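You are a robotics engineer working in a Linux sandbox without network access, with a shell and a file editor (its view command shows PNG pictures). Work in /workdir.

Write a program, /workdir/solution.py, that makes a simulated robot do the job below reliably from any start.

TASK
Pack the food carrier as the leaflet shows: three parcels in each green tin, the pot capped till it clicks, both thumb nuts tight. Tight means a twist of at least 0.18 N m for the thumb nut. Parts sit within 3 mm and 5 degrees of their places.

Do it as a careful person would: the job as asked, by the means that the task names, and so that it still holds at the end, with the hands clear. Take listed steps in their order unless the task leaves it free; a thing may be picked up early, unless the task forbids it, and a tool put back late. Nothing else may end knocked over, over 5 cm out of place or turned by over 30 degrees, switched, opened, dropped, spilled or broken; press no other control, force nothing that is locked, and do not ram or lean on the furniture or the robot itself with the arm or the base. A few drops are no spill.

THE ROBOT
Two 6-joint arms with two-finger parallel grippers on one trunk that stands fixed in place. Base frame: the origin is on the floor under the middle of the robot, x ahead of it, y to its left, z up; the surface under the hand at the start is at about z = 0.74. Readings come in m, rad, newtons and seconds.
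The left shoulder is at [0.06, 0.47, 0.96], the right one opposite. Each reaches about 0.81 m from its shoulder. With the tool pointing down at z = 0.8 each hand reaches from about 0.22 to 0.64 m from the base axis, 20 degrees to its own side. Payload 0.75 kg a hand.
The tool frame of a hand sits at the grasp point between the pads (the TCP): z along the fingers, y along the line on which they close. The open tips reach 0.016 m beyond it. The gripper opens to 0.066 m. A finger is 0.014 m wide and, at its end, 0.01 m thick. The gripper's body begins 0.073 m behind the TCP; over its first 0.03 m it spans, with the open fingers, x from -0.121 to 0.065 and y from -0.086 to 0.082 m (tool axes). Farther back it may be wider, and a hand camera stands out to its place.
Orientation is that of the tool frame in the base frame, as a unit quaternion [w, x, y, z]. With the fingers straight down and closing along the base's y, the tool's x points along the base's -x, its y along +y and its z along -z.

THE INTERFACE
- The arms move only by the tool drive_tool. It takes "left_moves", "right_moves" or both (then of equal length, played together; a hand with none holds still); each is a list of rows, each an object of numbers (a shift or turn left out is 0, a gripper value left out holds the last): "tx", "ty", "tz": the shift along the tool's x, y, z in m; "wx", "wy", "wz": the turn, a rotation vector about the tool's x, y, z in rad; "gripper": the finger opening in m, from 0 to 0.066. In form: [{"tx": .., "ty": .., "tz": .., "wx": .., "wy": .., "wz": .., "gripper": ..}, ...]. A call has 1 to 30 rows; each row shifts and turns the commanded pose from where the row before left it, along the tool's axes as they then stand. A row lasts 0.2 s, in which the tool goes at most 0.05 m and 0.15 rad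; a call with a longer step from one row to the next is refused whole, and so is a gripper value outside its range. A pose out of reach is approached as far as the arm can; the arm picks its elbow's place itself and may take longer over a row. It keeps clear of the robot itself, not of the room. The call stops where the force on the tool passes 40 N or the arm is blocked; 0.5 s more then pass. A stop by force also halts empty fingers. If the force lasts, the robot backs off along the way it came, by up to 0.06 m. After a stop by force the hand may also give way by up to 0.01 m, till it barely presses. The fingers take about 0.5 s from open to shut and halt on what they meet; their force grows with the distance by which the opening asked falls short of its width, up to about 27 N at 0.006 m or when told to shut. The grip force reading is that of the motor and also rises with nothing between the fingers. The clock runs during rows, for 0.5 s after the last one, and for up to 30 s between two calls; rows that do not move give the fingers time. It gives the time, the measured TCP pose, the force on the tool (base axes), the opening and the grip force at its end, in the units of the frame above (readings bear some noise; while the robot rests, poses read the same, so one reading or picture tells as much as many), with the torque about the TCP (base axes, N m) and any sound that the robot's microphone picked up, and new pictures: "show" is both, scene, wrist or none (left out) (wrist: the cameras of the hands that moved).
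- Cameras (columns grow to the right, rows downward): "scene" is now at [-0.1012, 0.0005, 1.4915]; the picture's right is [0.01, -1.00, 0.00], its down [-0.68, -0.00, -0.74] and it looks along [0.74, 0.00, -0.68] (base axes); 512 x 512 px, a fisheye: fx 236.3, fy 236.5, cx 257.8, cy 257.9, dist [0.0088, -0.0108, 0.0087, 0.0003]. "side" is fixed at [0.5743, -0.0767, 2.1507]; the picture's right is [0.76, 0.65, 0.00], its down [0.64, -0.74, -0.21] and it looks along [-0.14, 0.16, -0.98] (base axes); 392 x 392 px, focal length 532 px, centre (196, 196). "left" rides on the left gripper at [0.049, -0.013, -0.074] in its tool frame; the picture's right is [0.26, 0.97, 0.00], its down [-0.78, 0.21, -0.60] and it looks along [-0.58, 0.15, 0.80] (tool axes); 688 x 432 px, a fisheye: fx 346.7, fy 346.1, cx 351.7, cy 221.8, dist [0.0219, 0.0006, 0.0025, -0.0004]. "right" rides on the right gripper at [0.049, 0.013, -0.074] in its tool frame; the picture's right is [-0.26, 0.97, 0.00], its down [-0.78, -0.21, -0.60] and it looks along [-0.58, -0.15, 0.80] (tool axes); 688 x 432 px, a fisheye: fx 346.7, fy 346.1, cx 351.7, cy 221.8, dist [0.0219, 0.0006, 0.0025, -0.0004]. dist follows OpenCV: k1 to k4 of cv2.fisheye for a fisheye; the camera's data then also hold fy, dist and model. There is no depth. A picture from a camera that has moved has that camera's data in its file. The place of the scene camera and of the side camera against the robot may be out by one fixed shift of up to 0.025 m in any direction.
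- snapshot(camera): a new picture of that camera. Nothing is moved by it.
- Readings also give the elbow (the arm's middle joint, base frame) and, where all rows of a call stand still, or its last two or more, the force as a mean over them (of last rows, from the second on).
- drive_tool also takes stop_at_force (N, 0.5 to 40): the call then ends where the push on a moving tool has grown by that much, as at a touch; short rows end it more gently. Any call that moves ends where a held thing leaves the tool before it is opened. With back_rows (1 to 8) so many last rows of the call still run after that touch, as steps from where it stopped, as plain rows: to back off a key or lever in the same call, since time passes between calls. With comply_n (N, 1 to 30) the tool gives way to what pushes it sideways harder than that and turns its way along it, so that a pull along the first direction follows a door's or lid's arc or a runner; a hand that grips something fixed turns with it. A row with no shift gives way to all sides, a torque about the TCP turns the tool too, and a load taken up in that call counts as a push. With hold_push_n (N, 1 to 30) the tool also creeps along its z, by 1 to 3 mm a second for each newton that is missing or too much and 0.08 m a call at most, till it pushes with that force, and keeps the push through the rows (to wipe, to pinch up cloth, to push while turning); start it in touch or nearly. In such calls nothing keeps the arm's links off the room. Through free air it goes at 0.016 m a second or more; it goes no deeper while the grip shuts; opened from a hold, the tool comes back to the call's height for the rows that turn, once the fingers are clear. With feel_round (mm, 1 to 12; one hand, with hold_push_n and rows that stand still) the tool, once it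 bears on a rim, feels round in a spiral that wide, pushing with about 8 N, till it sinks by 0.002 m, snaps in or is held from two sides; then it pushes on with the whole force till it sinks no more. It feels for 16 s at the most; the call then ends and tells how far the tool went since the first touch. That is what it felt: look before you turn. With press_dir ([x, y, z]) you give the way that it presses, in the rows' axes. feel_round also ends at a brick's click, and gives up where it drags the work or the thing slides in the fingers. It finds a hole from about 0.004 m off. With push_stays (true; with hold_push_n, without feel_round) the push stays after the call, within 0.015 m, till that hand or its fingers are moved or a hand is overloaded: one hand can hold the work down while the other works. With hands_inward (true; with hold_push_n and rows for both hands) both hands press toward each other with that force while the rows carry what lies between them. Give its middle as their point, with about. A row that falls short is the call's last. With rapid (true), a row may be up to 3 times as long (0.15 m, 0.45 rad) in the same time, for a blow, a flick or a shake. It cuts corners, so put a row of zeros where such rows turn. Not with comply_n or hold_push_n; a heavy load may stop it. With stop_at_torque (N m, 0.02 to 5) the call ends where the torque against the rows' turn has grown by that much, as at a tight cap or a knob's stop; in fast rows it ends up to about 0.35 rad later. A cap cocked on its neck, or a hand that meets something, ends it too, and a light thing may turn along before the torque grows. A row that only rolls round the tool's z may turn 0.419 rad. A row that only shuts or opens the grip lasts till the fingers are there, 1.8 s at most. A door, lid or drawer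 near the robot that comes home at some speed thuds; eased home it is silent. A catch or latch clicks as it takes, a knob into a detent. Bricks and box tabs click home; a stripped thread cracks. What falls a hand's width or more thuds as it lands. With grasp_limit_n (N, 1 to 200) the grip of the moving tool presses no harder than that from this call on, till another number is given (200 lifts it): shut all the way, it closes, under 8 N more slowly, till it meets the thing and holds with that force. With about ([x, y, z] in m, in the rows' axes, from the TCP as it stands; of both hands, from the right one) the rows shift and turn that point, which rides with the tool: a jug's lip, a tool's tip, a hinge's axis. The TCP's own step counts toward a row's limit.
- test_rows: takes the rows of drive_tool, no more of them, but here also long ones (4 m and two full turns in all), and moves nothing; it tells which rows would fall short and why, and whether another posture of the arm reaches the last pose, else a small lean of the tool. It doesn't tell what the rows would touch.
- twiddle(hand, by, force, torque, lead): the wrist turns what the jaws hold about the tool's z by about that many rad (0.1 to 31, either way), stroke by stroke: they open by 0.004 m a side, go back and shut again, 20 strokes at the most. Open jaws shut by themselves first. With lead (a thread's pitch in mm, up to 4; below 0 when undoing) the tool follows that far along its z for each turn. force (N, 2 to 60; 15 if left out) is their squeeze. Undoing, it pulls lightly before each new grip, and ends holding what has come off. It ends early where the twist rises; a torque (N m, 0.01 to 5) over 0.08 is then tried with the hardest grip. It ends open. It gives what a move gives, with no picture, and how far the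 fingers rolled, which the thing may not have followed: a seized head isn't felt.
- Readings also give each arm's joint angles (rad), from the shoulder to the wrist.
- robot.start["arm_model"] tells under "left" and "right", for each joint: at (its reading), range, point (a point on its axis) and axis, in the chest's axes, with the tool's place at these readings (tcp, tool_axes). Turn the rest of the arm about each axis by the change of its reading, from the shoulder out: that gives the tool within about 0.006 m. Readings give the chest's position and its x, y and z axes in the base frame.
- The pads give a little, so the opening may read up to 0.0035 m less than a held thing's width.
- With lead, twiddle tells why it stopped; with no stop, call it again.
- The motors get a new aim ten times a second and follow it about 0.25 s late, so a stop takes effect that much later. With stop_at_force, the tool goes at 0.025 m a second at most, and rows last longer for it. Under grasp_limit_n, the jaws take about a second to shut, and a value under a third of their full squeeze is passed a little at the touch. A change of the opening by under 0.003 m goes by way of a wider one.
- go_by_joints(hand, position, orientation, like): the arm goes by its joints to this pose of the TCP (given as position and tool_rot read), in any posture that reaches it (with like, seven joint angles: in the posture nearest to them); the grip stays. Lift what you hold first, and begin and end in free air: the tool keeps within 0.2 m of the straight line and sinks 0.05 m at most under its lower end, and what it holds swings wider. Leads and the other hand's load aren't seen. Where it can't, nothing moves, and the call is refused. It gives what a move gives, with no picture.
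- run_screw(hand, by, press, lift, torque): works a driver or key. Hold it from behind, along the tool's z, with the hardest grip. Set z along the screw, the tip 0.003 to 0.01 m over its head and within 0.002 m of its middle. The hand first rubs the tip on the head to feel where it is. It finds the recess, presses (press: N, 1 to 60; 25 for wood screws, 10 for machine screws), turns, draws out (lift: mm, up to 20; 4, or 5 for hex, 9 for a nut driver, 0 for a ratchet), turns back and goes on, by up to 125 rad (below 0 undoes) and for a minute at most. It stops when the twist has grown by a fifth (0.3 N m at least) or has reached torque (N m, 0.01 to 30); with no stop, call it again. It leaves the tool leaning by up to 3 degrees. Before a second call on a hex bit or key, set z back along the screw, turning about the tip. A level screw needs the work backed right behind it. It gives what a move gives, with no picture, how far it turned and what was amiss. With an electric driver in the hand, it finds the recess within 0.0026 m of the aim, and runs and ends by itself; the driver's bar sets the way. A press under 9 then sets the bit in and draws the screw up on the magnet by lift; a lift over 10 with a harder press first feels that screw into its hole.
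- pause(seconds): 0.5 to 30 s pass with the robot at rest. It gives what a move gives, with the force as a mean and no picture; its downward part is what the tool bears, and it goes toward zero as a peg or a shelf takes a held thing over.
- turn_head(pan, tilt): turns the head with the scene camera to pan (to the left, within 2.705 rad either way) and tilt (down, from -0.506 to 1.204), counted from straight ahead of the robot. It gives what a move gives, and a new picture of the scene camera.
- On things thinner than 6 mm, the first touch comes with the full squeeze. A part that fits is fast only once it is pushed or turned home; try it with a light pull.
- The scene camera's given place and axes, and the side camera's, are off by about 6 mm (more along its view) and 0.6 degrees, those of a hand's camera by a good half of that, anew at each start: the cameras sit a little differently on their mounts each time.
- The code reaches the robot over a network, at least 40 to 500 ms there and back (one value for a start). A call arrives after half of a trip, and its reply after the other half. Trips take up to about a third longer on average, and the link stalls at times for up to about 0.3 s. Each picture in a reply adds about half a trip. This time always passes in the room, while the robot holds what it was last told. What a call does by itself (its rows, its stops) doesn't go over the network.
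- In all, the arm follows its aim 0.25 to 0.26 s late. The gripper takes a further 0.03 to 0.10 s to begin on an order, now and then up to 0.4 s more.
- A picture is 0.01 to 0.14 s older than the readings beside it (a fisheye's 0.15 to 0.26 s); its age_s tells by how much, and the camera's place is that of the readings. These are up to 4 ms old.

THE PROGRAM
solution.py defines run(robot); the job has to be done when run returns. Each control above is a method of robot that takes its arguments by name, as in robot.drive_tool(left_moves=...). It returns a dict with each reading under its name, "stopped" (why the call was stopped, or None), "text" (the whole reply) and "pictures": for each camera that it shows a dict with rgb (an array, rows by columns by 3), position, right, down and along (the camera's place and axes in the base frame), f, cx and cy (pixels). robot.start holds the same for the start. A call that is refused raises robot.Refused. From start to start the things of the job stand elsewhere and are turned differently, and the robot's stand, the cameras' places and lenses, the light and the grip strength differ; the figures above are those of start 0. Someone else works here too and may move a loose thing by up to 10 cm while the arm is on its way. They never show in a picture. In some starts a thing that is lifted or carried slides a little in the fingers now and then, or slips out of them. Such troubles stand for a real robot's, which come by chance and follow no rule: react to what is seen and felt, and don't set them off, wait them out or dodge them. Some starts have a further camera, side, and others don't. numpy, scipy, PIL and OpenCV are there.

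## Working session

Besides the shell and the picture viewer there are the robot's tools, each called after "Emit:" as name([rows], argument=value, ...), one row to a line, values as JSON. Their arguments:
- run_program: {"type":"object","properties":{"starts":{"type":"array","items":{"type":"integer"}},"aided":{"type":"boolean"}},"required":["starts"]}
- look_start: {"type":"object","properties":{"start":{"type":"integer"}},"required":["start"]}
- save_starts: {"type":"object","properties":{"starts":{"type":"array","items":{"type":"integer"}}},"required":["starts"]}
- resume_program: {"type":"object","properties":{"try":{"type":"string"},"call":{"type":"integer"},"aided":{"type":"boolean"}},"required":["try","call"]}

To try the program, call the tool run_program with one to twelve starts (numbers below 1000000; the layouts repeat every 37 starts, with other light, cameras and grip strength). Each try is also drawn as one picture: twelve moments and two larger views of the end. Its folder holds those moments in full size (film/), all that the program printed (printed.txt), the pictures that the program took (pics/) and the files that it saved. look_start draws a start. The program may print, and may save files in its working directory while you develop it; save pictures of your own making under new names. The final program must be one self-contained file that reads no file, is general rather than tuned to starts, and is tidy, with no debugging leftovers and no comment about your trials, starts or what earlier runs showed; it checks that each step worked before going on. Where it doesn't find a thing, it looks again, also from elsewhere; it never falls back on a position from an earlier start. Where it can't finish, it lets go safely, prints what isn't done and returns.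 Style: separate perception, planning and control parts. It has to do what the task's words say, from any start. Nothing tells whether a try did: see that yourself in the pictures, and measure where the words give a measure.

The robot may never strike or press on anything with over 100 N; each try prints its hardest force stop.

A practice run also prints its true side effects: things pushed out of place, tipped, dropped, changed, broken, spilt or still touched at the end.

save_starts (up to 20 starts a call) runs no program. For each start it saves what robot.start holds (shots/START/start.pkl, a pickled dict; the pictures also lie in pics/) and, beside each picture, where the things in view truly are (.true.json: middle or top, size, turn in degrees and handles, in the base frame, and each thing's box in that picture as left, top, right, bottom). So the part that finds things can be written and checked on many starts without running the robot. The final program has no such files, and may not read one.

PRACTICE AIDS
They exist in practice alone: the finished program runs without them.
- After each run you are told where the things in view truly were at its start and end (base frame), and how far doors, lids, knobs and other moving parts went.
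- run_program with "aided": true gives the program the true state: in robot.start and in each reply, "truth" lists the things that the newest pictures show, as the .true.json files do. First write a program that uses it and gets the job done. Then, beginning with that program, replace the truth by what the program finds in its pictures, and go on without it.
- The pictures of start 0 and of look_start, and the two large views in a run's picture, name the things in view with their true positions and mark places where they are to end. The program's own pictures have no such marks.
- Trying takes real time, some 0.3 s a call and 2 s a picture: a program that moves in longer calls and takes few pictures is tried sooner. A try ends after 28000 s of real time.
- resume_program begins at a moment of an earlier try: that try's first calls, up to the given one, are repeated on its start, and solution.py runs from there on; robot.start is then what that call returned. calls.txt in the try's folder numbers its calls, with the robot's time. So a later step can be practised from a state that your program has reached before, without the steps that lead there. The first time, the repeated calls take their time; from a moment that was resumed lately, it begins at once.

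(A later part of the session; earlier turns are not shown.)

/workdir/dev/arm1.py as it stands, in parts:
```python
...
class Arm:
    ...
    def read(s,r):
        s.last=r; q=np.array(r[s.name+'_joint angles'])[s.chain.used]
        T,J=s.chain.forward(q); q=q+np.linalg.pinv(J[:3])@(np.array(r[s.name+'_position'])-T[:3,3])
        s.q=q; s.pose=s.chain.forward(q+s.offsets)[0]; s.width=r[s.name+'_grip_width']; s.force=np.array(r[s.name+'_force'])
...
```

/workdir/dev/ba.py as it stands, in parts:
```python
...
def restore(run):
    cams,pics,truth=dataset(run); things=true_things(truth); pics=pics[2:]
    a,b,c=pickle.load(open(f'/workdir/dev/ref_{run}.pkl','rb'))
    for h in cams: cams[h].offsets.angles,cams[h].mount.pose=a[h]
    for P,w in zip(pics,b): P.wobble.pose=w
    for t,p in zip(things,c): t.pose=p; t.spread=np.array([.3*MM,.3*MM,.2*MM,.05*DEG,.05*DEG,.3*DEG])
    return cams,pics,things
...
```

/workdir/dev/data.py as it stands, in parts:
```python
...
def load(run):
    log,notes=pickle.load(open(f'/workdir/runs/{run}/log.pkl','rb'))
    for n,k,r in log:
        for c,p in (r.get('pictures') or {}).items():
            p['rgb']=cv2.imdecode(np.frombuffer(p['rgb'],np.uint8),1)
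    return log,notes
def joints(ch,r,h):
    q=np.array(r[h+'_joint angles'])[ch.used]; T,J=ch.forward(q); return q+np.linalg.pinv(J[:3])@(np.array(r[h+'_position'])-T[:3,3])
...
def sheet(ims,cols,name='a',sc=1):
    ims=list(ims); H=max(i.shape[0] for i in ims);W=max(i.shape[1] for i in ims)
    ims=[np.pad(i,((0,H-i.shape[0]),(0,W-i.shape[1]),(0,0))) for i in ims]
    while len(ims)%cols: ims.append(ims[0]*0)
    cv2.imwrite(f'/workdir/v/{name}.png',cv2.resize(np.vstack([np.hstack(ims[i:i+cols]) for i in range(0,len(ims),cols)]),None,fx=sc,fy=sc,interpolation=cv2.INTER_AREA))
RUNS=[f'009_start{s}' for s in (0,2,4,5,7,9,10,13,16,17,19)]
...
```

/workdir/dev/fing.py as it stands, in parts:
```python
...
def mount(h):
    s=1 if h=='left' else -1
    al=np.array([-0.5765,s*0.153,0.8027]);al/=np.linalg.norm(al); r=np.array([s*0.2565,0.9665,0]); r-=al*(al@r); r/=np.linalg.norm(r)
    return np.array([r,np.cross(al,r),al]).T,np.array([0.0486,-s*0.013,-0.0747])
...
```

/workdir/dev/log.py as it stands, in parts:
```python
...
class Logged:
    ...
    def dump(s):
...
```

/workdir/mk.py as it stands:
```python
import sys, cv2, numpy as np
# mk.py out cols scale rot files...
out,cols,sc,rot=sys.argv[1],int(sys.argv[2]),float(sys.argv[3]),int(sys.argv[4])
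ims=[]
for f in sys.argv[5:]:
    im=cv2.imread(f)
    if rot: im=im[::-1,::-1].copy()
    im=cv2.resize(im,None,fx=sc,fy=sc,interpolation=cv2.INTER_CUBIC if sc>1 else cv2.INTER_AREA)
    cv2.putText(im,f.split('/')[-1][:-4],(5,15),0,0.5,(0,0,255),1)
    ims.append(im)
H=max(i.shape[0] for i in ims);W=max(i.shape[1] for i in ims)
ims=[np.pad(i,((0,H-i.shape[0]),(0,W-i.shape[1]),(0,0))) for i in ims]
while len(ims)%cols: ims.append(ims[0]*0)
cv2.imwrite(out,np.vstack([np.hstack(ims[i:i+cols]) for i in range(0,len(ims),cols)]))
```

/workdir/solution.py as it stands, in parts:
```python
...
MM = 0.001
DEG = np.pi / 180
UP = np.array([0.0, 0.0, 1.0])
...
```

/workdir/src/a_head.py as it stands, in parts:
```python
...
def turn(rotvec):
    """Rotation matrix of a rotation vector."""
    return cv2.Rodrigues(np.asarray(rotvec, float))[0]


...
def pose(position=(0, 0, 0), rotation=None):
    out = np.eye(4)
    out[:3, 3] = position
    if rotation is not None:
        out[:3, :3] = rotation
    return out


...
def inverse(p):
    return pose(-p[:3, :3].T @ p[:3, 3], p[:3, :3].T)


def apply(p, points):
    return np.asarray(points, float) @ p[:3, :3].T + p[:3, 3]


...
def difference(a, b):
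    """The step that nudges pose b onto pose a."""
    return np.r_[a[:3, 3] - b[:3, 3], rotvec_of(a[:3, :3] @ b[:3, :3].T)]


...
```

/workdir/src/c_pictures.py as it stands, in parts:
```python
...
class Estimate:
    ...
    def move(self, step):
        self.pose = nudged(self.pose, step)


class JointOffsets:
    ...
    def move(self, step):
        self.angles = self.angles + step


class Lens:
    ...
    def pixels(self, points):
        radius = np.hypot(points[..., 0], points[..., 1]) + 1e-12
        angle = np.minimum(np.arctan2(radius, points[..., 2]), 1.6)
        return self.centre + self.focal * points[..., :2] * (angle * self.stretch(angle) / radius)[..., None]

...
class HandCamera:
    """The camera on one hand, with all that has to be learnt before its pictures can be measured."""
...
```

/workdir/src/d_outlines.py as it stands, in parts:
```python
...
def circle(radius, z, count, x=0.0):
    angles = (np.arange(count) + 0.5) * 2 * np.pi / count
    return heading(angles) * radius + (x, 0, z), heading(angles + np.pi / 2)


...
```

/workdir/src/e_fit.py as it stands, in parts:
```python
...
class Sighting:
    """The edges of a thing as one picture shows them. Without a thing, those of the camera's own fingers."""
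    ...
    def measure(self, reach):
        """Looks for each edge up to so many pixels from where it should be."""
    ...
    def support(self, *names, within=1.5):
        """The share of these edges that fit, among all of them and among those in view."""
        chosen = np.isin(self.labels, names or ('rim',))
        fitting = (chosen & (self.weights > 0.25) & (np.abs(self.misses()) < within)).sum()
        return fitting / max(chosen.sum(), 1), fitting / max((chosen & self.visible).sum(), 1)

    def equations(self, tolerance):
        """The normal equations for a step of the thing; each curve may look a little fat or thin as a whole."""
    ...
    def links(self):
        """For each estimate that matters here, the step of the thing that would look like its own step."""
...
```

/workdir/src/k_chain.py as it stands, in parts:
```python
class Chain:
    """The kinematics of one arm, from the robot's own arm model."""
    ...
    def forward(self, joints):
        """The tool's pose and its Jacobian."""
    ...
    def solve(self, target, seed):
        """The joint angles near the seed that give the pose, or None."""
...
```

```bash
cd /workdir; export OMP_NUM_THREADS=1 OPENBLAS_NUM_THREADS=1; python3 dev/dims.py | head -6; cat > dev/t4.py <<'E'
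exec(open('/workdir/dev/ba.py').read().split("if __name__")[0])
for run in (RUNS[4],RUNS[8]):
    cams,pics,things=restore(run); print(run)
    for P in pics:
        T=P.camera.chain.forward(P.joints)[0]; d=difference(P.tool,T); J=P.camera.chain.forward(P.joints)[1]
        print(P.h[0],f'{P.tag[:6]:6s}',(P.joints/DEG).round().astype(int),(d[:3]*1e3).round(1),(d[3:]/DEG).round(2),'dq',np.linalg.solve(J,d)/DEG)
E
python3 dev/t4.py
```

```text
0 0.4738783185956739
1 0.39398016653425993
2 0.295264012006186
3 0.2366941774705846
4 0.17243510273855778
bead_r=65.19 bead_z=35.68 bead_t=1.97 lid_bead_r=65.80 lid_bead_z=3.35 lid_bead_t=1.80 rod_x=79.05 ear_r=9.35 hole_r=4.29 ear_z=29.05 lid_ear_z=2.86 plate_r=69.61 plate_z=5.14 tab_x=91.63 tab_y=11.60 rod_z=137.47 tip_r=1.94 rod_r=3.00 nut_r=12.61 nut_z=11.97 bore_r=3.20 cap_r=27.27 cap_z=4.88 pot_r=24.00 pot_z=23.25 pot_foot_r=21.00 paste_r=22.70 paste_z=19.36 parcel_x=31.84 parcel_y=13.65 parcel_z=12.95 parcel_end=1.83 parcel_round=2.21
009_start7
l survey [47 15 79  7 93 47] [-1.7 -8.7 -5.7] [-1.35 -3.97 -5.26] dq [ 2.15 -1.02  2.12 -2.4  -4.4  -3.53]
l survey [ 49  46  36   0  98 129] [ -1.4 -10.6  -5.7] [-0.31 -3.63 -5.42] dq [ 1.76 -1.27  3.48 -2.59 -4.84 -3.98]
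l survey [ 22  21  80   0  81 112] [ 1.5 -5.1 -2.6] [ 1.31 -3.72 -6.13] dq [ 1.72 -1.3   2.5  -2.75 -4.17 -3.88]
l survey [  4  -4 104   1  95   4] [ 0.9  1.7 -4.6] [ 0.99 -3.3  -5.77] dq [ 1.28 -1.75  2.3  -2.33 -3.71 -4.3 ]
l survey [ -20   15   88    0   78 -101] [ 6.2 -2.3 -0.4] [ 3.08 -1.89 -6.14] dq [ 1.64 -0.89  1.36 -2.31 -3.31 -4.  ]
l survey [  15   11   87    0   82 -134] [ 2.2 -2.9 -1.8] [ 1.81 -3.51 -5.99] dq [ 1.6  -1.34  2.22 -2.71 -3.79 -3.99]
l survey [ 15 -13 124   0  69 -65] [ 1.6 -1.3 -1.7] [ 1.44 -3.6  -6.38] dq [ 1.92 -1.59  1.88 -2.54 -3.4  -3.54]
r survey [28  1 98  6 94 28] [ 0.8 -3.5  1.7] [-1.33  0.77 -0.37] dq [-0.15  0.58 -0.91 -0.73  1.58  0.53]
r survey [28 24 74  0 83 18] [-0.5 -2.3 -2.8] [-1.06  0.36 -0.45] dq [ 0.11  0.36 -0.02 -0.77  0.49  0.66]
r survey [ 31  27  69  -1  84 -59] [-0.1 -3.1 -4.3] [-0.72  0.75 -0.6 ] dq [-0.21  0.51 -0.01 -0.24  0.52  0.41]
r survey [ 58  25  74   2  73 -17] [ 1.7 -2.7 -2.6] [-1.1   0.48 -0.66] dq [-0.24  0.61 -0.59 -0.25  1.15  0.5 ]
r watch  [72 47 36  4 64 -8] [ 2.4 -2.8 -2.4] [-1.    0.44 -0.54] dq [-0.26  0.49 -0.85 -0.11  1.42  0.43]
r nut    [42 41 67 -1 72  0] [ 1.2 -2.4 -3.5] [-0.94  0.63 -0.7 ] dq [-0.18  0.93 -1.01 -0.29  1.19  0.6 ]
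r paste  [35 33 80 -1 67  0] [ 0.6 -2.1 -3.5] [-1.12  0.76 -0.79] dq [-0.05  0.97 -0.99 -0.5   1.3   0.92]
r cap    [ 47  12 117  -1  51   1] [ 0.9 -2.6 -2.9] [-1.14  0.48 -0.24] dq [-0.15  0.77 -0.46 -0.53  0.85  0.41]
l frame  [ 29 -14 126   0  67  18] [ 1.1 -4.1 -1.9] [ 0.55 -3.91 -6.45] dq [ 2.43 -1.42  1.76 -2.55 -3.52 -3.02]
l frame  [ 37 -14 123   0  72 116] [ 1.  -5.6 -1.9] [-0.04 -3.96 -6.26] dq [ 2.63 -1.23  1.54 -2.52 -3.51 -2.8 ]
l frame  [  31  -17  129    0   67 -129] [ 1.4 -4.6 -1.7] [ 0.61 -3.82 -6.56] dq [ 2.78 -1.19  1.43 -2.74 -3.2  -2.69]
l ribbed [-29 -28 142   0  66 -22] [ 3.   3.7 -3.7] [ 3.24 -1.48 -6.54] dq [ 1.72 -0.87  1.37 -2.29 -3.34 -3.91]
l ribbed [-12  15  94   0  70  65] [ 5.6 -3.4 -0.2] [ 2.75 -2.32 -6.38] dq [ 1.64 -0.9   1.37 -2.3  -3.32 -3.99]
l sauce  [ 12   8 105   0  67  13] [ 1.1 -1.7 -1.9] [ 1.61 -3.56 -6.51] dq [ 1.42 -1.53  2.49 -2.47 -4.13 -4.14]
l carrie [42 35 61  0 83 42] [-1.3 -9.6 -4.2] [-0.05 -3.84 -5.88] dq [ 1.86 -1.02  2.61 -2.55 -4.5  -3.69]
009_start16
l survey [48 15 79  7 93 47] [1.6 7.2 0.3] [ 1.51  2.47 -3.35] dq [-0.99  1.37 -1.77  0.33  3.68 -3.98]
l survey [ 49  46  35   0  99 129] [ 1.3  8.9 -2.4] [ 2.46  2.61 -2.99] dq [-0.84  2.84 -4.83  0.38  5.54 -3.79]
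l survey [ 22  21  80   0  80 112] [-1.4  4.6 -0.5] [ 0.75  3.02 -3.02] dq [-0.64  1.57 -2.3   0.39  3.83 -3.71]
l survey [  3  -4 104   1  95   3] [-1.   0.   2.3] [-0.9   3.2  -2.89] dq [-0.18  1.84 -1.96  0.27  3.34 -3.14]
l survey [ -21   15   88    1   77 -101] [-6.   2.2  0.2] [-1.31  2.63 -2.91] dq [-0.7   1.03 -1.52  0.28  3.46 -3.63]
l survey [  15   11   87    0   82 -135] [-1.1  2.6 -1.3] [ 0.52  3.46 -2.98] dq [-0.51  2.04 -2.59  0.41  4.04 -3.53]
l survey [ 15 -13 124   0  69 -65] [-0.9  1.5 -1.3] [ 0.46  3.33 -2.96] dq [-0.56  2.08 -1.74  0.42  3.03 -3.64]
r survey [28  1 98  7 94 28] [ 1.2 -0.1 -4.6] [-3.6  -3.29 -4.27] dq [ 1.9  -0.89  1.38 -3.24 -2.57  6.57]
r survey [28 24 74  1 83 18] [-0.   3.8 -1.8] [-2.23 -3.15 -4.26] dq [ 1.85 -0.9   1.75 -3.43 -2.68  6.54]
r survey [ 30  27  68   1  85 -59] [ 0.9  3.1 -2.3] [-1.67 -2.87 -4.32] dq [ 1.44 -0.72  1.6  -2.88 -2.56  6.02]
r survey [ 58  25  73   3  73 -18] [-1.8  6.9  0. ] [ 0.44 -2.43 -4.2 ] dq [ 1.65 -0.31  0.6  -2.81 -2.26  6.2 ]
r watch  [70 38 49  3 69 -7] [-5.8  7.4  3.1] [ 1.58 -0.91 -4.33] dq [ 1.64 -0.43  0.65 -2.9  -2.3   6.25]
r watch  [ 69  17  86   5  44 -11] [-7.   7.4  3.2] [ 1.73 -0.04 -2.95] dq [ 1.73 -0.21  0.32 -2.78 -2.15  6.1 ]
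r parcel [22 48 53  1 78 17] [1.2 8.5 2.7] [-2.24 -3.03 -3.79] dq [ 1.92 -0.94  1.23 -3.29 -2.36  6.33]
r nut    [ 29  -4 137   1  46  -1] [ 0.   2.9 -1.9] [-1.   -2.37 -2.43] dq [ 2.16 -0.39  0.96 -2.91 -2.2   6.58]
r paste  [ 48   6 123   0  50   0] [-0.7  6.  -2.4] [ 0.46 -2.62 -2.47] dq [ 1.83 -0.21  0.91 -2.24 -2.8   5.72]
r cap    [ 37  14 113   0  52   0] [-0.4  5.5 -2.5] [-0.59 -2.98 -2.5 ] dq [ 1.95 -0.33  1.14 -2.91 -2.85  6.21]
l frame  [ 47   2 109   0  69  39] [ 2.   6.9 -0.7] [ 1.89  2.56 -2.99] dq [-1.33  1.31 -1.48  0.6   3.29 -4.55]
l frame  [ 53   4 102   0  74 135] [ 2.7  7.5 -0.5] [ 2.43  2.4  -2.85] dq [-1.28  1.36 -1.64  0.47  3.65 -4.28]
l frame  [  50    1  111    0   68 -108] [ 1.8  6.9 -1. ] [ 2.13  2.79 -2.82] dq [-1.4   1.45 -1.57  0.8   3.52 -4.54]
l ribbed [ 15 -29 142   0  66  13] [-1.1  1.7 -0.7] [ 0.52  3.01 -2.96] dq [-0.78  2.16 -1.31  0.35  2.23 -3.87]
l ribbed [ 6 18 90  1 72 54] [-4.3  4.8 -0.3] [ 0.04  2.94 -2.89] dq [-0.7   1.02 -1.51  0.29  3.46 -3.64]
l sauce  [37 23 82  0 74 39] [ 1.1  5.9 -1.6] [ 1.57  2.82 -3.04] dq [-0.86  1.7  -2.42  0.48  3.92 -4.02]
```

```bash
cd /workdir; export OMP_NUM_THREADS=1 OPENBLAS_NUM_THREADS=1; cat > dev/t5.py <<'E'
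exec(open('/workdir/dev/ba.py').read().split("if __name__")[0])
out=[]
for run in RUNS:
    cams,pics,things=restore(run)
    for P in pics:
        al=[]
        for t in things:
            d=t.position-P.eye[:3,3]
            if np.hypot(*d[:2])<1.3*abs(d[2]):
                s=Sighting(P,t); s.measure(4)
                if s.support(within=3)[0]>0.3 and s.support(within=3)[1]>0.5: al.append(s)
        if len(al)<2: continue
        P.wobble.spread=np.array([5*MM]*3+[1*DEG]*3)
        fit(al,[P.wobble],(4,3,3))
        N=np.zeros((6,6))
        for s in al:
            n,p=s.equations(1.2); L=[l for e,l in s.links() if e is P.wobble][0]
            c=np.diag(np.array([.3*MM,.3*MM,.3*MM,.05*DEG,.05*DEG,.3*DEG])**2)
            N+=L.T@np.linalg.solve(np.eye(6)+n@c,n)@L
        T,J=P.camera.chain.forward(P.joints)
        out.append(dict(run=run,h=P.h,tag=P.tag,q=P.joints,T=T,J=J,d=difference(P.tool,T),N=N,Tt=P.tool,off=P.camera.offsets.angles,chain=P.camera.chain.__dict__))
pickle.dump(out,open('dev/errs.pkl','wb'))
E
python3 dev/t5.py; cat > dev/t6.py <<'E'
exec(open('/workdir/dev/data.py').read())
O=pickle.load(open('dev/errs.pkl','rb'))
def prep(o):
    ch=Chain.__new__(Chain); ch.__dict__=o['chain']; o['ch']=ch
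    T,J=ch.forward(o['q']+o['off']); o['J']=J; o['r']=difference(o['Tt'],T)+J@o['off']
for o in O: prep(o)
def toolframe(o): return np.kron(np.eye(2),o['T'][:3,:3])
def Jv(o): J=o['J'].copy(); J[3:]=0; return J
def grav(o): return o['J']*(o['J'][2]+0)[None]
base=lambda o:[(o['J'],3*DEG),(toolframe(o)[:,:3],.3*MM),(toolframe(o)[:,3:],.1*DEG)]
def basew(o):
    M=np.eye(6); M[:3,3:]=-np.cross(np.eye(3),o['T'][:3,3]-o['ch'].shoulder); return M
M={'A':base,
 'tool':lambda o:base(o)+[(toolframe(o)[:,:3],3*MM),(toolframe(o)[:,3:],1*DEG)],
 'shift':lambda o:base(o)+[(np.eye(6)[:,:3],5*MM)],
 'base':lambda o:base(o)+[(np.eye(6)[:,:3],5*MM),(basew(o)[:,3:],1*DEG)],
 'split':lambda o:base(o)+[(Jv(o),2*DEG)],
 'grav':lambda o:base(o)+[(grav(o),4*DEG)],
 'gain':lambda o:base(o)+[(o['J']*(o['q']-np.array([0,.2,1.6,0,1.3,0])),1*DEG)],
 'split+shift':lambda o:base(o)+[(Jv(o),2*DEG),(np.eye(6)[:,:3],5*MM)],
 'gain+shift':lambda o:base(o)+[(o['J']*(o['q']-np.array([0,.2,1.6,0,1.3,0])),1*DEG),(np.eye(6)[:,:3],5*MM)],
}
def test(m,show=False):
    tot=[];res=[]
    for key in sorted({(o['run'],o['h']) for o in O}):
        G=[o for o in O if (o['run'],o['h'])==key]
        Xs=[np.hstack([a*s for a,s in m(o)]) for o in G]; Ws=[np.linalg.solve(np.eye(6)+o['N']@np.diag(np.array([.1*MM]*3+[.02*DEG]*3)**2),o['N']) for o in G]
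        A=np.eye(Xs[0].shape[1])+sum(X.T@W@X for X,W in zip(Xs,Ws)); b=sum(X.T@W@o['r'] for X,W,o in zip(Xs,Ws,G)); th=np.linalg.solve(A,b)
        c=sum((o['r']-X@th)@W@(o['r']-X@th) for X,W,o in zip(Xs,Ws,G)); tot.append((c,c+th@th+np.linalg.slogdet(A)[1],len(G)*6))
        if show: print(key,round(c/len(G)/6,2),th[:6]*3,th[12:])
    t=np.sum(tot,0); return t[0]/t[2],t[1]
if __name__=='__main__':
    for k,m in M.items(): print(k,test(m))
E
python3 dev/t6.py
```

```text
A (np.float64(8.78432842927017), np.float64(14260.688023142542))
tool (np.float64(8.31477531980354), np.float64(13540.044930004775))
shift (np.float64(2.455128179833058), np.float64(5565.885780080569))
base (np.float64(1.293428621085165), np.float64(4169.869011876866))
split (np.float64(6.350748774575926), np.float64(11253.594581302557))
grav (np.float64(6.561276263422617), np.float64(11332.477494593275))
gain (np.float64(5.625898790638739), np.float64(10380.441162253326))
split+shift (np.float64(1.914551320151899), np.float64(5198.455227310018))
gain+shift (np.float64(1.952089818686412), np.float64(5543.268308429745))
```

```bash
cd /workdir; export OMP_NUM_THREADS=1 OPENBLAS_NUM_THREADS=1; cat > dev/t7.py <<'E'
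exec(open('/workdir/dev/t6.py').read().split('if __name__')[0])
B=lambda o:base(o)+[(np.eye(6)[:,:3],10*MM),(basew(o)[:,3:],1*DEG)]
print(test(B,True))
def links(o):
    # shifts of each link along its length
    q=o['q']; a=o['J'][3:,1]; out=np.cross(a,UP); out*=np.sign(out@(o['T'][:3,3]-o['ch'].shoulder))
    up=turn(a*q[1])@UP; fo=turn(a*(q[1]+q[2]))@UP
    X=np.zeros((6,4)); X[:3,0]=up; X[:3,1]=fo; X[:3,2]=out; X[:3,3]=a; return X
for k,m in {'grav':lambda o:B(o)+[(grav(o),2*DEG)],'split':lambda o:B(o)+[(Jv(o),1*DEG)],'gain':lambda o:B(o)+[(o['J']*(o['q']-np.array([0,.2,1.6,0,1.3,0])),.2*DEG)],'links':lambda o:B(o)+[(links(o),2*MM)],
  'tool':lambda o:B(o)+[(toolframe(o)[:,:3],1*MM),(toolframe(o)[:,3:],.3*DEG)]}.items(): print(k,test(m))
E
python3 dev/t7.py
```

```text
('009_start0', 'left') 0.87 [ 0.68  0.08 -0.67 -4.45  0.37 -0.82] [-0.13 -0.3  -0.23  0.39  0.19 -0.81]
('009_start0', 'right') 1.59 [-0.29 -0.28 -0.25  0.59  0.87  0.74] [ 0.14 -0.14 -0.34  0.13  0.4   0.07]
('009_start10', 'left') 1.15 [-0.11  0.23  0.01 -0.14 -0.44  1.17] [-0.15  0.03 -0.05  0.04 -0.2  -0.19]
('009_start10', 'right') 1.12 [-0.77 -0.05 -0.55  2.51  0.73  1.13] [-0.2  -0.23 -0.59  0.4   0.22 -0.19]
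('009_start13', 'left') 1.74 [-0.38  0.01 -0.3   1.09  0.27  0.82] [-0.06  0.01 -0.06  0.02  0.22  0.01]
('009_start13', 'right') 1.77 [ 0.3  -0.28 -0.3  -1.75 -0.63 -3.69] [-0.44  0.03 -0.45 -0.05  0.39  0.27]
('009_start16', 'left') 0.83 [-0.13 -0.12 -0.79  0.24  3.86 -3.11] [ 0.84  0.   -0.32  0.14  0.45 -0.03]
('009_start16', 'right') 1.12 [ 1.32 -0.72 -0.14 -3.66 -1.51  6.02] [-0.66  0.24 -0.33 -0.23  0.76 -0.09]
('009_start17', 'left') 0.69 [-0.24 -0.2   0.01  2.09  0.05 -1.07] [ 0.02  0.24 -0.02 -0.11  0.31  0.35]
('009_start17', 'right') 1.41 [ 0.34 -0.12  0.19 -0.94 -1.64  4.07] [-0.54 -0.03 -0.36  0.09 -0.13 -0.04]
('009_start19', 'left') 1.35 [ 0.11 -0.1  -0.62  2.47  1.75 -2.9 ] [ 0.24  0.2  -0.24 -0.14  0.36  0.88]
('009_start19', 'right') 2.11 [ 0.31 -0.26  0.25 -1.23 -0.21 -4.55] [ 0.01 -0.02 -0.47 -0.03 -0.03  0.1 ]
('009_start2', 'left') 0.65 [ 0.   -0.02  0.09  0.05 -0.56 -2.45] [-0.15 -0.04 -0.04  0.11 -0.01  0.05]
('009_start2', 'right') 1.33 [ 1.65  0.82 -0.57 -4.31 -0.42  2.32] [-0.36  0.21 -0.23  0.01 -0.37 -0.24]
('009_start4', 'left') 0.93 [ 0.83 -0.13 -0.59 -3.54  1.45 -2.4 ] [ 0.25 -0.17 -0.22  0.21  0.28 -0.45]
('009_start4', 'right') 2.55 [ 0.08 -0.24  0.08 -1.18  1.97  1.55] [ 0.64 -0.05 -0.07  0.35  0.57  0.29]
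('009_start5', 'left') 0.71 [ 0.17  0.47 -0.04  0.74  2.55  1.42] [ 0.8   0.22 -0.11 -0.06 -0.4   0.26]
('009_start5', 'right') 0.7 [-0.02 -0.41  0.3   0.13  0.95  2.31] [ 0.43 -0.17 -0.3  -0.21  0.04  0.1 ]
('009_start7', 'left') 1.11 [ 0.68  0.38 -0.17 -2.2  -3.32 -4.88] [-1.15 -0.13 -0.16  0.26 -0.2   0.01]
('009_start7', 'right') 1.07 [ 0.14 -0.11 -0.26 -0.5   1.33  0.75] [ 0.25 -0.08 -0.47  0.16  0.25 -0.1 ]
('009_start9', 'left') 3.0 [ 0.28  0.31 -0.48  2.41 -1.94 -4.77] [-0.79  0.15 -0.36 -0.08 -0.37  1.07]
('009_start9', 'right') 1.31 [-0.81  0.41 -0.17  2.22 -0.07 -0.82] [-0.07 -0.29 -0.14  0.49  0.03  0.14]
(np.float64(1.293107915185233), np.float64(4237.725301108757))
grav (np.float64(1.0870952974660077), np.float64(4189.460689118275))
split (np.float64(1.1334360052527328), np.float64(4319.227741792224))
gain (np.float64(1.042294802986792), np.float64(4230.834884761985))
links (np.float64(1.090366173910703), np.float64(4201.89623659448))
tool (np.float64(1.220266074082506), np.float64(4296.27339634594))
```

```bash
cd /workdir; export OMP_NUM_THREADS=1 OPENBLAS_NUM_THREADS=1; cat > dev/t7.py <<'E'
exec(open('/workdir/dev/t6.py').read().split('if __name__')[0])
B=lambda o:base(o)+[(np.eye(6)[:,:3],10*MM),(basew(o)[:,3:5],.4*DEG)]
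E=[];TH=[]
for key in sorted({(o['run'],o['h']) for o in O}):
    G=[o for o in O if (o['run'],o['h'])==key]; m=B
    Xs=[np.hstack([a*s for a,s in m(o)]) for o in G]; Ws=[np.linalg.solve(np.eye(6)+o['N']@np.diag(np.array([.1*MM]*3+[.02*DEG]*3)**2),o['N']) for o in G]
    A=np.eye(Xs[0].shape[1])+sum(X.T@W@X for X,W in zip(Xs,Ws)); b=sum(X.T@W@o['r'] for X,W,o in zip(Xs,Ws,G)); th=np.linalg.solve(A,b)
    ch=G[0]['ch']; T,J=ch.forward(ch.rest); o=dict(J=J,T=T,ch=ch,q=ch.rest); e=np.hstack([a*s for a,s in m(o)])@th
    print(key,T[:3,3],e[:3]*1e3,e[3:]/DEG); TH.append(th)
TH=np.array(TH); print(TH.mean(0),TH.std(0))
E
python3 dev/t7.py
```

```text
('009_start0', 'left') [0.44 0.37 1.04] [ 1.35  1.29 -1.5 ] [ 4.52 -1.28 -2.36]
('009_start0', 'right') [ 0.35 -0.05  1.02] [ 0.42 -3.64 -0.48] [ 0.2   1.05 -0.86]
('009_start10', 'left') [0.39 0.38 1.  ] [-0.14 -0.14 -1.2 ] [ 0.11 -0.5   1.05]
('009_start10', 'right') [ 0.35 -0.05  1.01] [-1.88 -3.36 -0.79] [ 1.78  2.34 -1.75]
('009_start13', 'left') [0.36 0.22 1.06] [-0.78 -0.56 -0.35] [-0.93  0.83  1.17]
('009_start13', 'right') [ 0.29 -0.03  1.06] [-1.43  2.12 -2.34] [ 0.33 -1.6   3.78]
('009_start16', 'left') [0.41 0.24 1.02] [ 0.23  5.73 -1.41] [ 1.45  2.92 -3.  ]
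('009_start16', 'right') [ 0.33 -0.12  1.04] [ 0.03  4.5  -1.81] [-0.54 -3.78 -4.95]
('009_start17', 'left') [0.33 0.12 1.01] [-2.02  1.17  0.56] [-1.59  1.71 -0.35]
('009_start17', 'right') [ 0.32 -0.14  1.02] [-0.96  3.08 -2.52] [ 0.78 -1.93 -3.69]
('009_start19', 'left') [0.31 0.28 1.08] [-2.7   1.59  0.36] [-1.64  2.54 -2.26]
('009_start19', 'right') [ 0.35 -0.07  0.98] [ 1.19 -0.85 -3.77] [-0.43 -1.13  5.03]
('009_start2', 'left') [0.34 0.1  1.01] [-0.39 -1.36 -1.54] [-0.47 -0.32 -2.4 ]
('009_start2', 'right') [ 0.37 -0.18  1.02] [ 2.75  2.41 -3.42] [-2.99 -3.44 -0.65]
('009_start4', 'left') [0.33 0.13 1.02] [ 2.8   2.16 -0.69] [ 2.88 -2.16 -3.84]
('009_start4', 'right') [ 0.26 -0.12  1.08] [ 5.45 -8.55 -0.23] [-1.81  0.43 -1.31]
('009_start5', 'left') [0.39 0.24 1.01] [-0.34  5.34 -1.64] [0.98 2.37 1.59]
('009_start5', 'right') [ 0.33 -0.13  1.01] [ 0.75 -4.18 -2.78] [-0.75  0.63 -2.25]
('009_start7', 'left') [0.33 0.43 0.99] [ 1.4   0.99 -2.  ] [ 1.74 -3.58 -6.08]
('009_start7', 'right') [ 0.41 -0.56  0.94] [-0.14 -1.17 -4.7 ] [-0.07  1.34 -0.52]
('009_start9', 'left') [0.28 0.08 1.08] [-6.83 -6.68 -1.36] [-3.16  0.61 -4.45]
('009_start9', 'right') [ 0.32 -0.15  1.01] [-1.74 -0.73 -0.73] [ 1.73  1.89 -0.08]
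[ 0.05 -0.   -0.07 -0.14  0.08 -0.14 -0.62  0.4   0.12  0.15 -0.62 -0.01 -0.05 -0.01 -0.25  0.21  0.31] [0.24 0.11 0.1  0.72 0.52 0.96 1.06 0.62 0.86 0.8  0.64 0.06 0.49 0.16 0.16 0.48 0.76]
```

```bash
cd /workdir; ls runs/008_start0/pics | head -40; cat runs/008_start0/moves.txt | cut -c1-150 | head -12; ls runs/005_start0/pics | tail -22
```

```text
000_left.json
000_left.png
000_right.json
000_right.png
000_scene.json
000_scene.png
000_side.json
000_side.png
002_left.json
002_left.png
009_left.json
009_left.png
010_left.json
010_left.png
011_scene.json
011_scene.png
012_left.json
012_left.png
013_scene.json
013_scene.png
019_scene.json
019_scene.png
022_left.json
022_left.png
029_left.json
029_left.png
030_left.json
030_left.png
031_scene.json
031_scene.png
032_left.json
032_left.png
033_scene.json
033_scene.png
039_scene.json
039_scene.png
040_left.json
040_left.png
047_left.json
047_left.png
055_right.json
055_right.png
059_right.json
059_right.png
061_right.json
061_right.png
064_right.json
064_right.png
066_right.json
066_right.png
067_scene.json
067_scene.png
068_left.json
068_left.png
069_right.json
069_right.png
070_left.json
070_left.png
071_left.json
071_left.png
073_left.json
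073_left.pngcat: runs/008_start0/moves.txt: No such file or directory
```

```bash
cd /workdir; p=runs/008_start0/pics; python3 mk.py v/a.png 3 0.8 0 $p/009_left.png $p/012_left.png $p/032_left.png $p/068_left.png $p/069_right.png $p/066_right.png; ls runs/005_start0/pics | grep png | tail -14
```

```text
051_right.png
052_right.png
053_right.png
055_right.png
059_right.png
061_right.png
064_right.png
066_right.png
067_scene.png
068_left.png
069_right.png
070_left.png
071_left.png
073_left.png[ WARN:0@0.049] global loadsave.cpp:275 findDecoder imread_('runs/008_start0/pics/068_left.png'): can't open/read file: check file path/integrity
Traceback (most recent call last):
  File "/workdir/mk.py", line 8, in <module>
    im=cv2.resize(im,None,fx=sc,fy=sc,interpolation=cv2.INTER_CUBIC if sc>1 else cv2.INTER_AREA)
cv2.error: OpenCV(4.12.0) /io/opencv/modules/imgproc/src/resize.cpp:4208: error: (-215:Assertion failed) !ssize.empty() in function 'resize'
```

View /workdir/v/a.png

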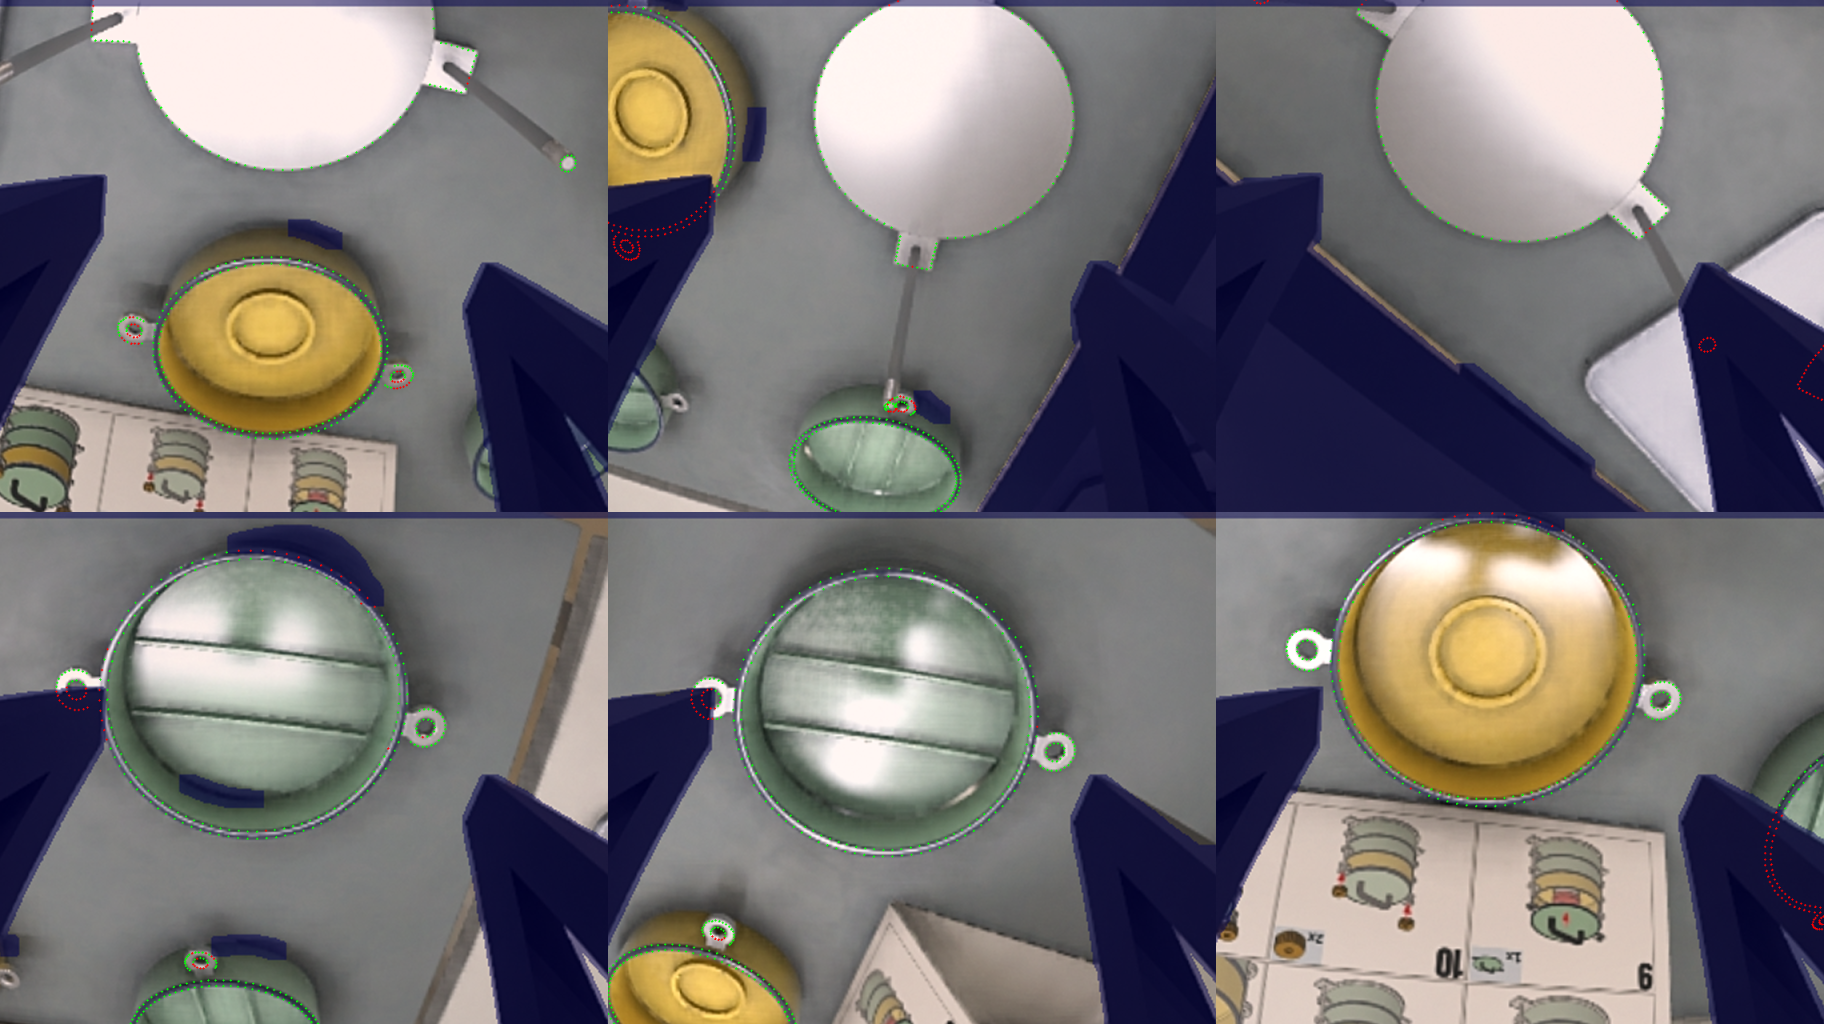

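```bash
cd /workdir; p=runs/008_start0/pics; q=runs/005_start0/pics; python3 mk.py v/b.png 2 0.8 0 $p/009_left.png $p/012_left.png && echo ok; ls $q | grep right.png | tr '\n' ' '; python3 mk.py v/c.png 3 0.9 0 $q/04[4-9]_right.png $q/05[0-3]_right.png
```

```text
ok
000_right.png 034_right.png 036_right.png 037_right.png 038_right.png 040_right.png 041_right.png 043_right.png 044_right.png 045_right.png 047_right.png 048_right.png 049_right.png 051_right.png 052_right.png 053_right.png 055_right.png 059_right.png 061_right.png 064_right.png 066_right.png 069_right.png 
```

View /workdir/v/b.png

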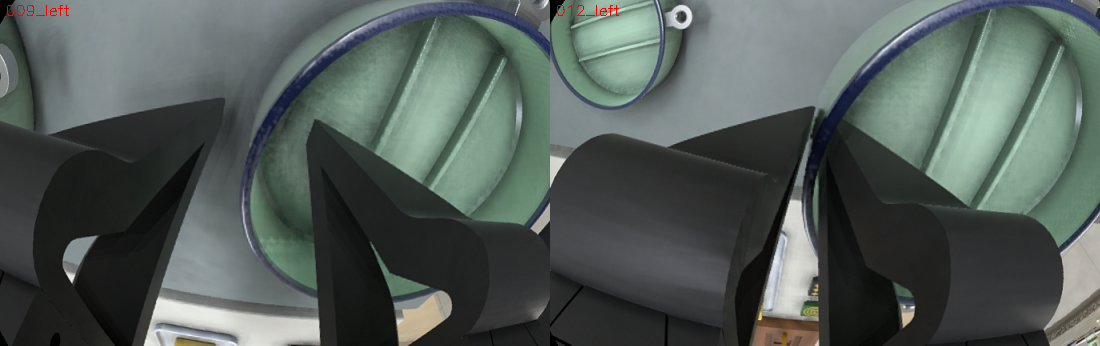

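```bash
cd /workdir; q=runs/005_start0/pics; python3 mk.py v/c.png 3 0.85 0 $q/04[45789]_right.png $q/05[123]_right.png $q/043_right.png
```

```text
(no output)
```

View /workdir/v/c.png

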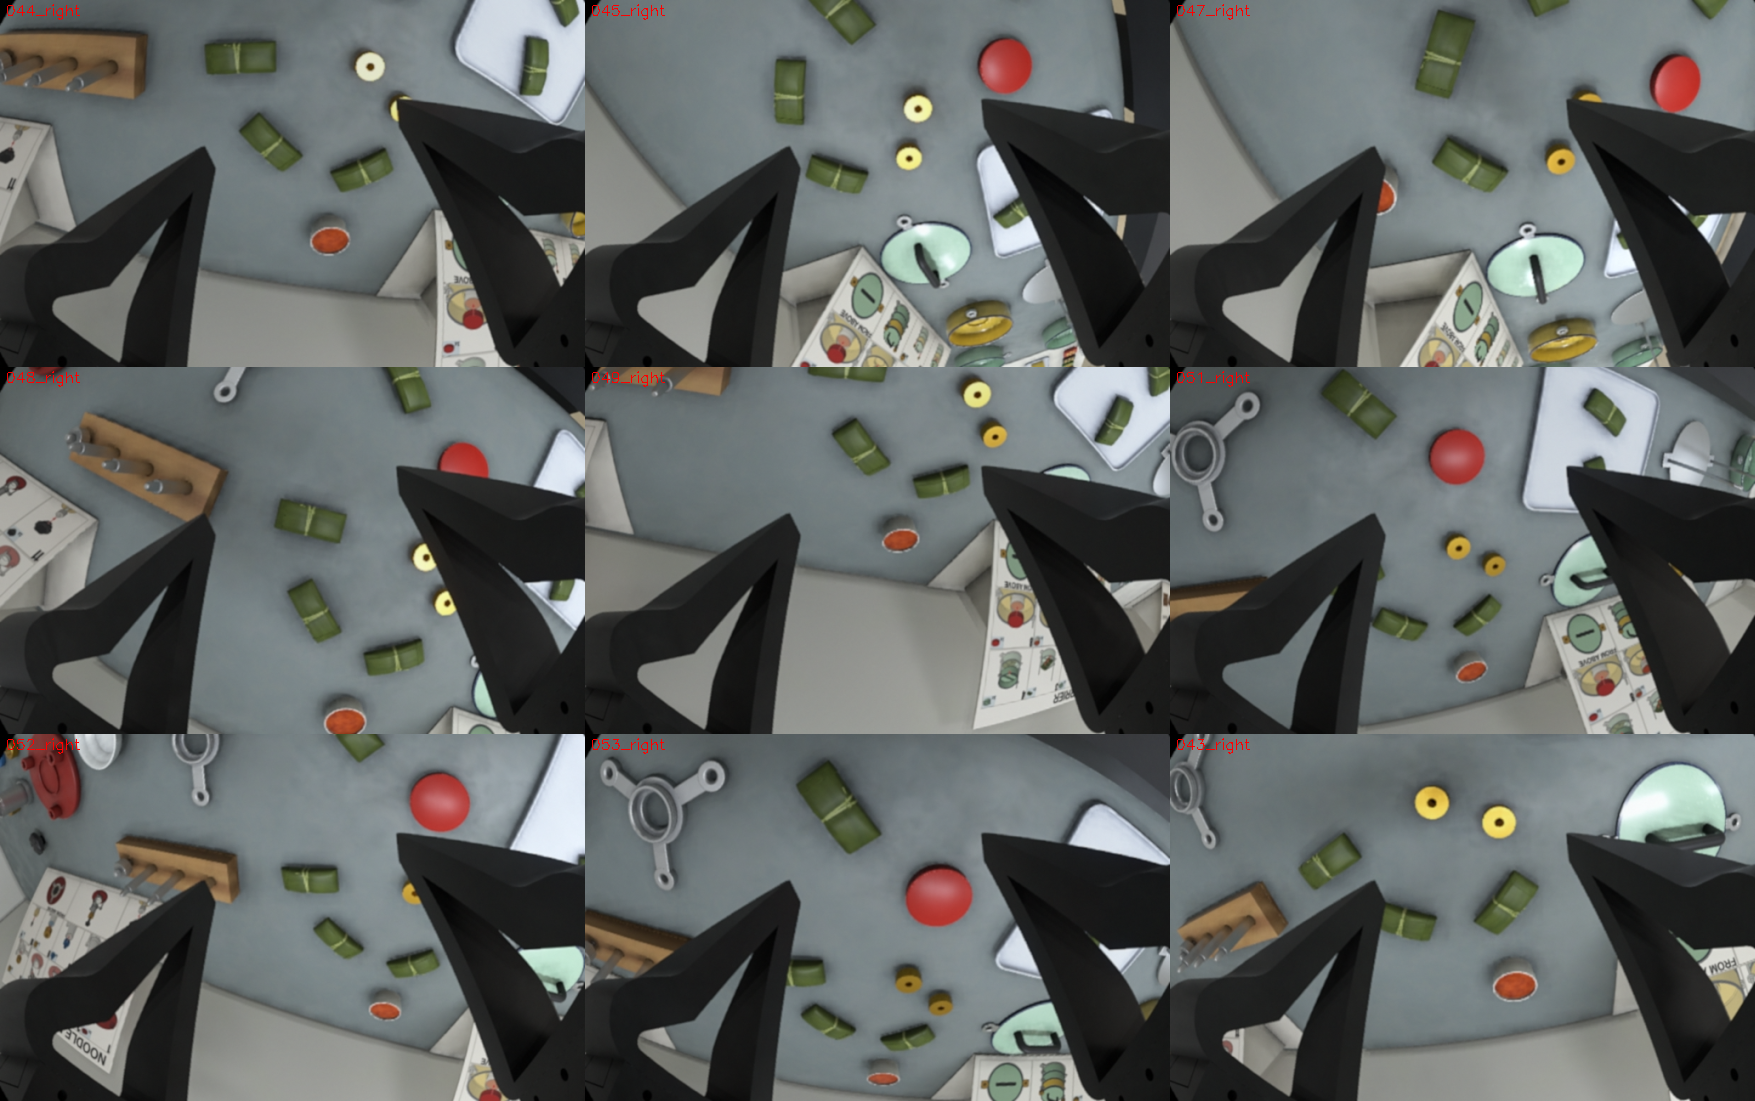

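```bash
cd /workdir; cat > dev/box.py <<'E'
exec(open('/workdir/dev/data.py').read())
exec(open('/workdir/dev/model0.py').read())
import glob,json
log,notes=pickle.load(open('runs/005_start0/log.pkl','rb'))
V=[]
for i,(n,k,r) in enumerate(log):
    p=(r.get('pictures') or {}).get('right')
    if p is not None and i>=43 and i<=56:
        rgb=p['rgb']; rgb=cv2.imdecode(np.frombuffer(rgb,np.uint8),1) if isinstance(rgb,bytes) else rgb; p['rgb']=rgb
        V.append((i,r,p))
st=pickle.load(open('shots/0/start.pkl','rb'))
ch={h:Chain(st['arm_model'][h],pose((0,0,.96))) for h in ('left','right')}
offs={'left':np.radians([1.82,.32,-.34,-4.52,0,-.51]),'right':np.radians([-.35,-.05,-.25,.7,.83,.62])}
cam=HandCamera(ch['right'],st['pictures']['right'],joints(ch['right'],st,'right')); cam.mount.move(np.array([-2.78,-1.54,2.02,7.39,4.13,4.05])*1e-3)
def box(a,b):
    c=np.array(list(itertools.product(*zip(a,b))))
    return [np.linspace(c[i],c[j],8) for i in range(8) for j in range(i) if bin(i^j).count('1')==1]
BOX=eval(sys.argv[1]) if len(sys.argv)>1 else []
ims=[]
for i,r,p in V:
    TL=ch['left'].forward(joints(ch['left'],r,'left')+offs['left'])[0]; E=ch['right'].forward(joints(ch['right'],r,'right')+offs['right'])[0]@cam.mount.pose
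    M=inverse(E)@TL; print(i,'eye in left tool',inverse(M)[:3,3]*1e3)
    im=cv2.resize((255*(p['rgb'][...,::-1]/255.)**0.55).astype(np.uint8),None,fx=2,fy=2,interpolation=cv2.INTER_CUBIC)
    for k,(a,b) in enumerate(BOX):
        for l in box(np.array(a)*MM,np.array(b)*MM): cv2.polylines(im,[(cam.lens.pixels(apply(M,l))*2+.5).astype(np.int32)],False,[(0,0,255),(0,255,0),(255,255,0),(255,0,255)][k%4],1)
    for P_ in ((0,0,.016),(0.049,-.013,-.074)): cv2.circle(im,tuple((cam.lens.pixels(apply(M,P_))*2).astype(int).tolist()),3,(0,255,255),-1)
    c=(cam.lens.pixels(apply(M,(-.02,0,-.07)))*2).astype(int); x0=np.clip(c[0]-330,0,1376-660); y0=np.clip(c[1]-280,0,864-560)
    ims.append(im[y0:y0+560,x0:x0+660])
sheet(ims[:6],3,sc=.9)
E
python3 dev/box.py "[((-121,-35,-130),(-60,35,-90)),((-20,-86,-103),(20,82,-73)),((33,-30,-105),(65,4,-73))]"
```

```text
Traceback (most recent call last):
  File "/workdir/dev/box.py", line 21, in <module>
    TL=ch['left'].forward(joints(ch['left'],r,'left')+offs['left'])[0]; E=ch['right'].forward(joints(ch['right'],r,'right')+offs['right'])[0]@cam.mount.pose
                          ~~~~~~^^^^^^^^^^^^^^^^^^^^^
  File "<string>", line 13, in joints
KeyError: 'left_joint angles'
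```

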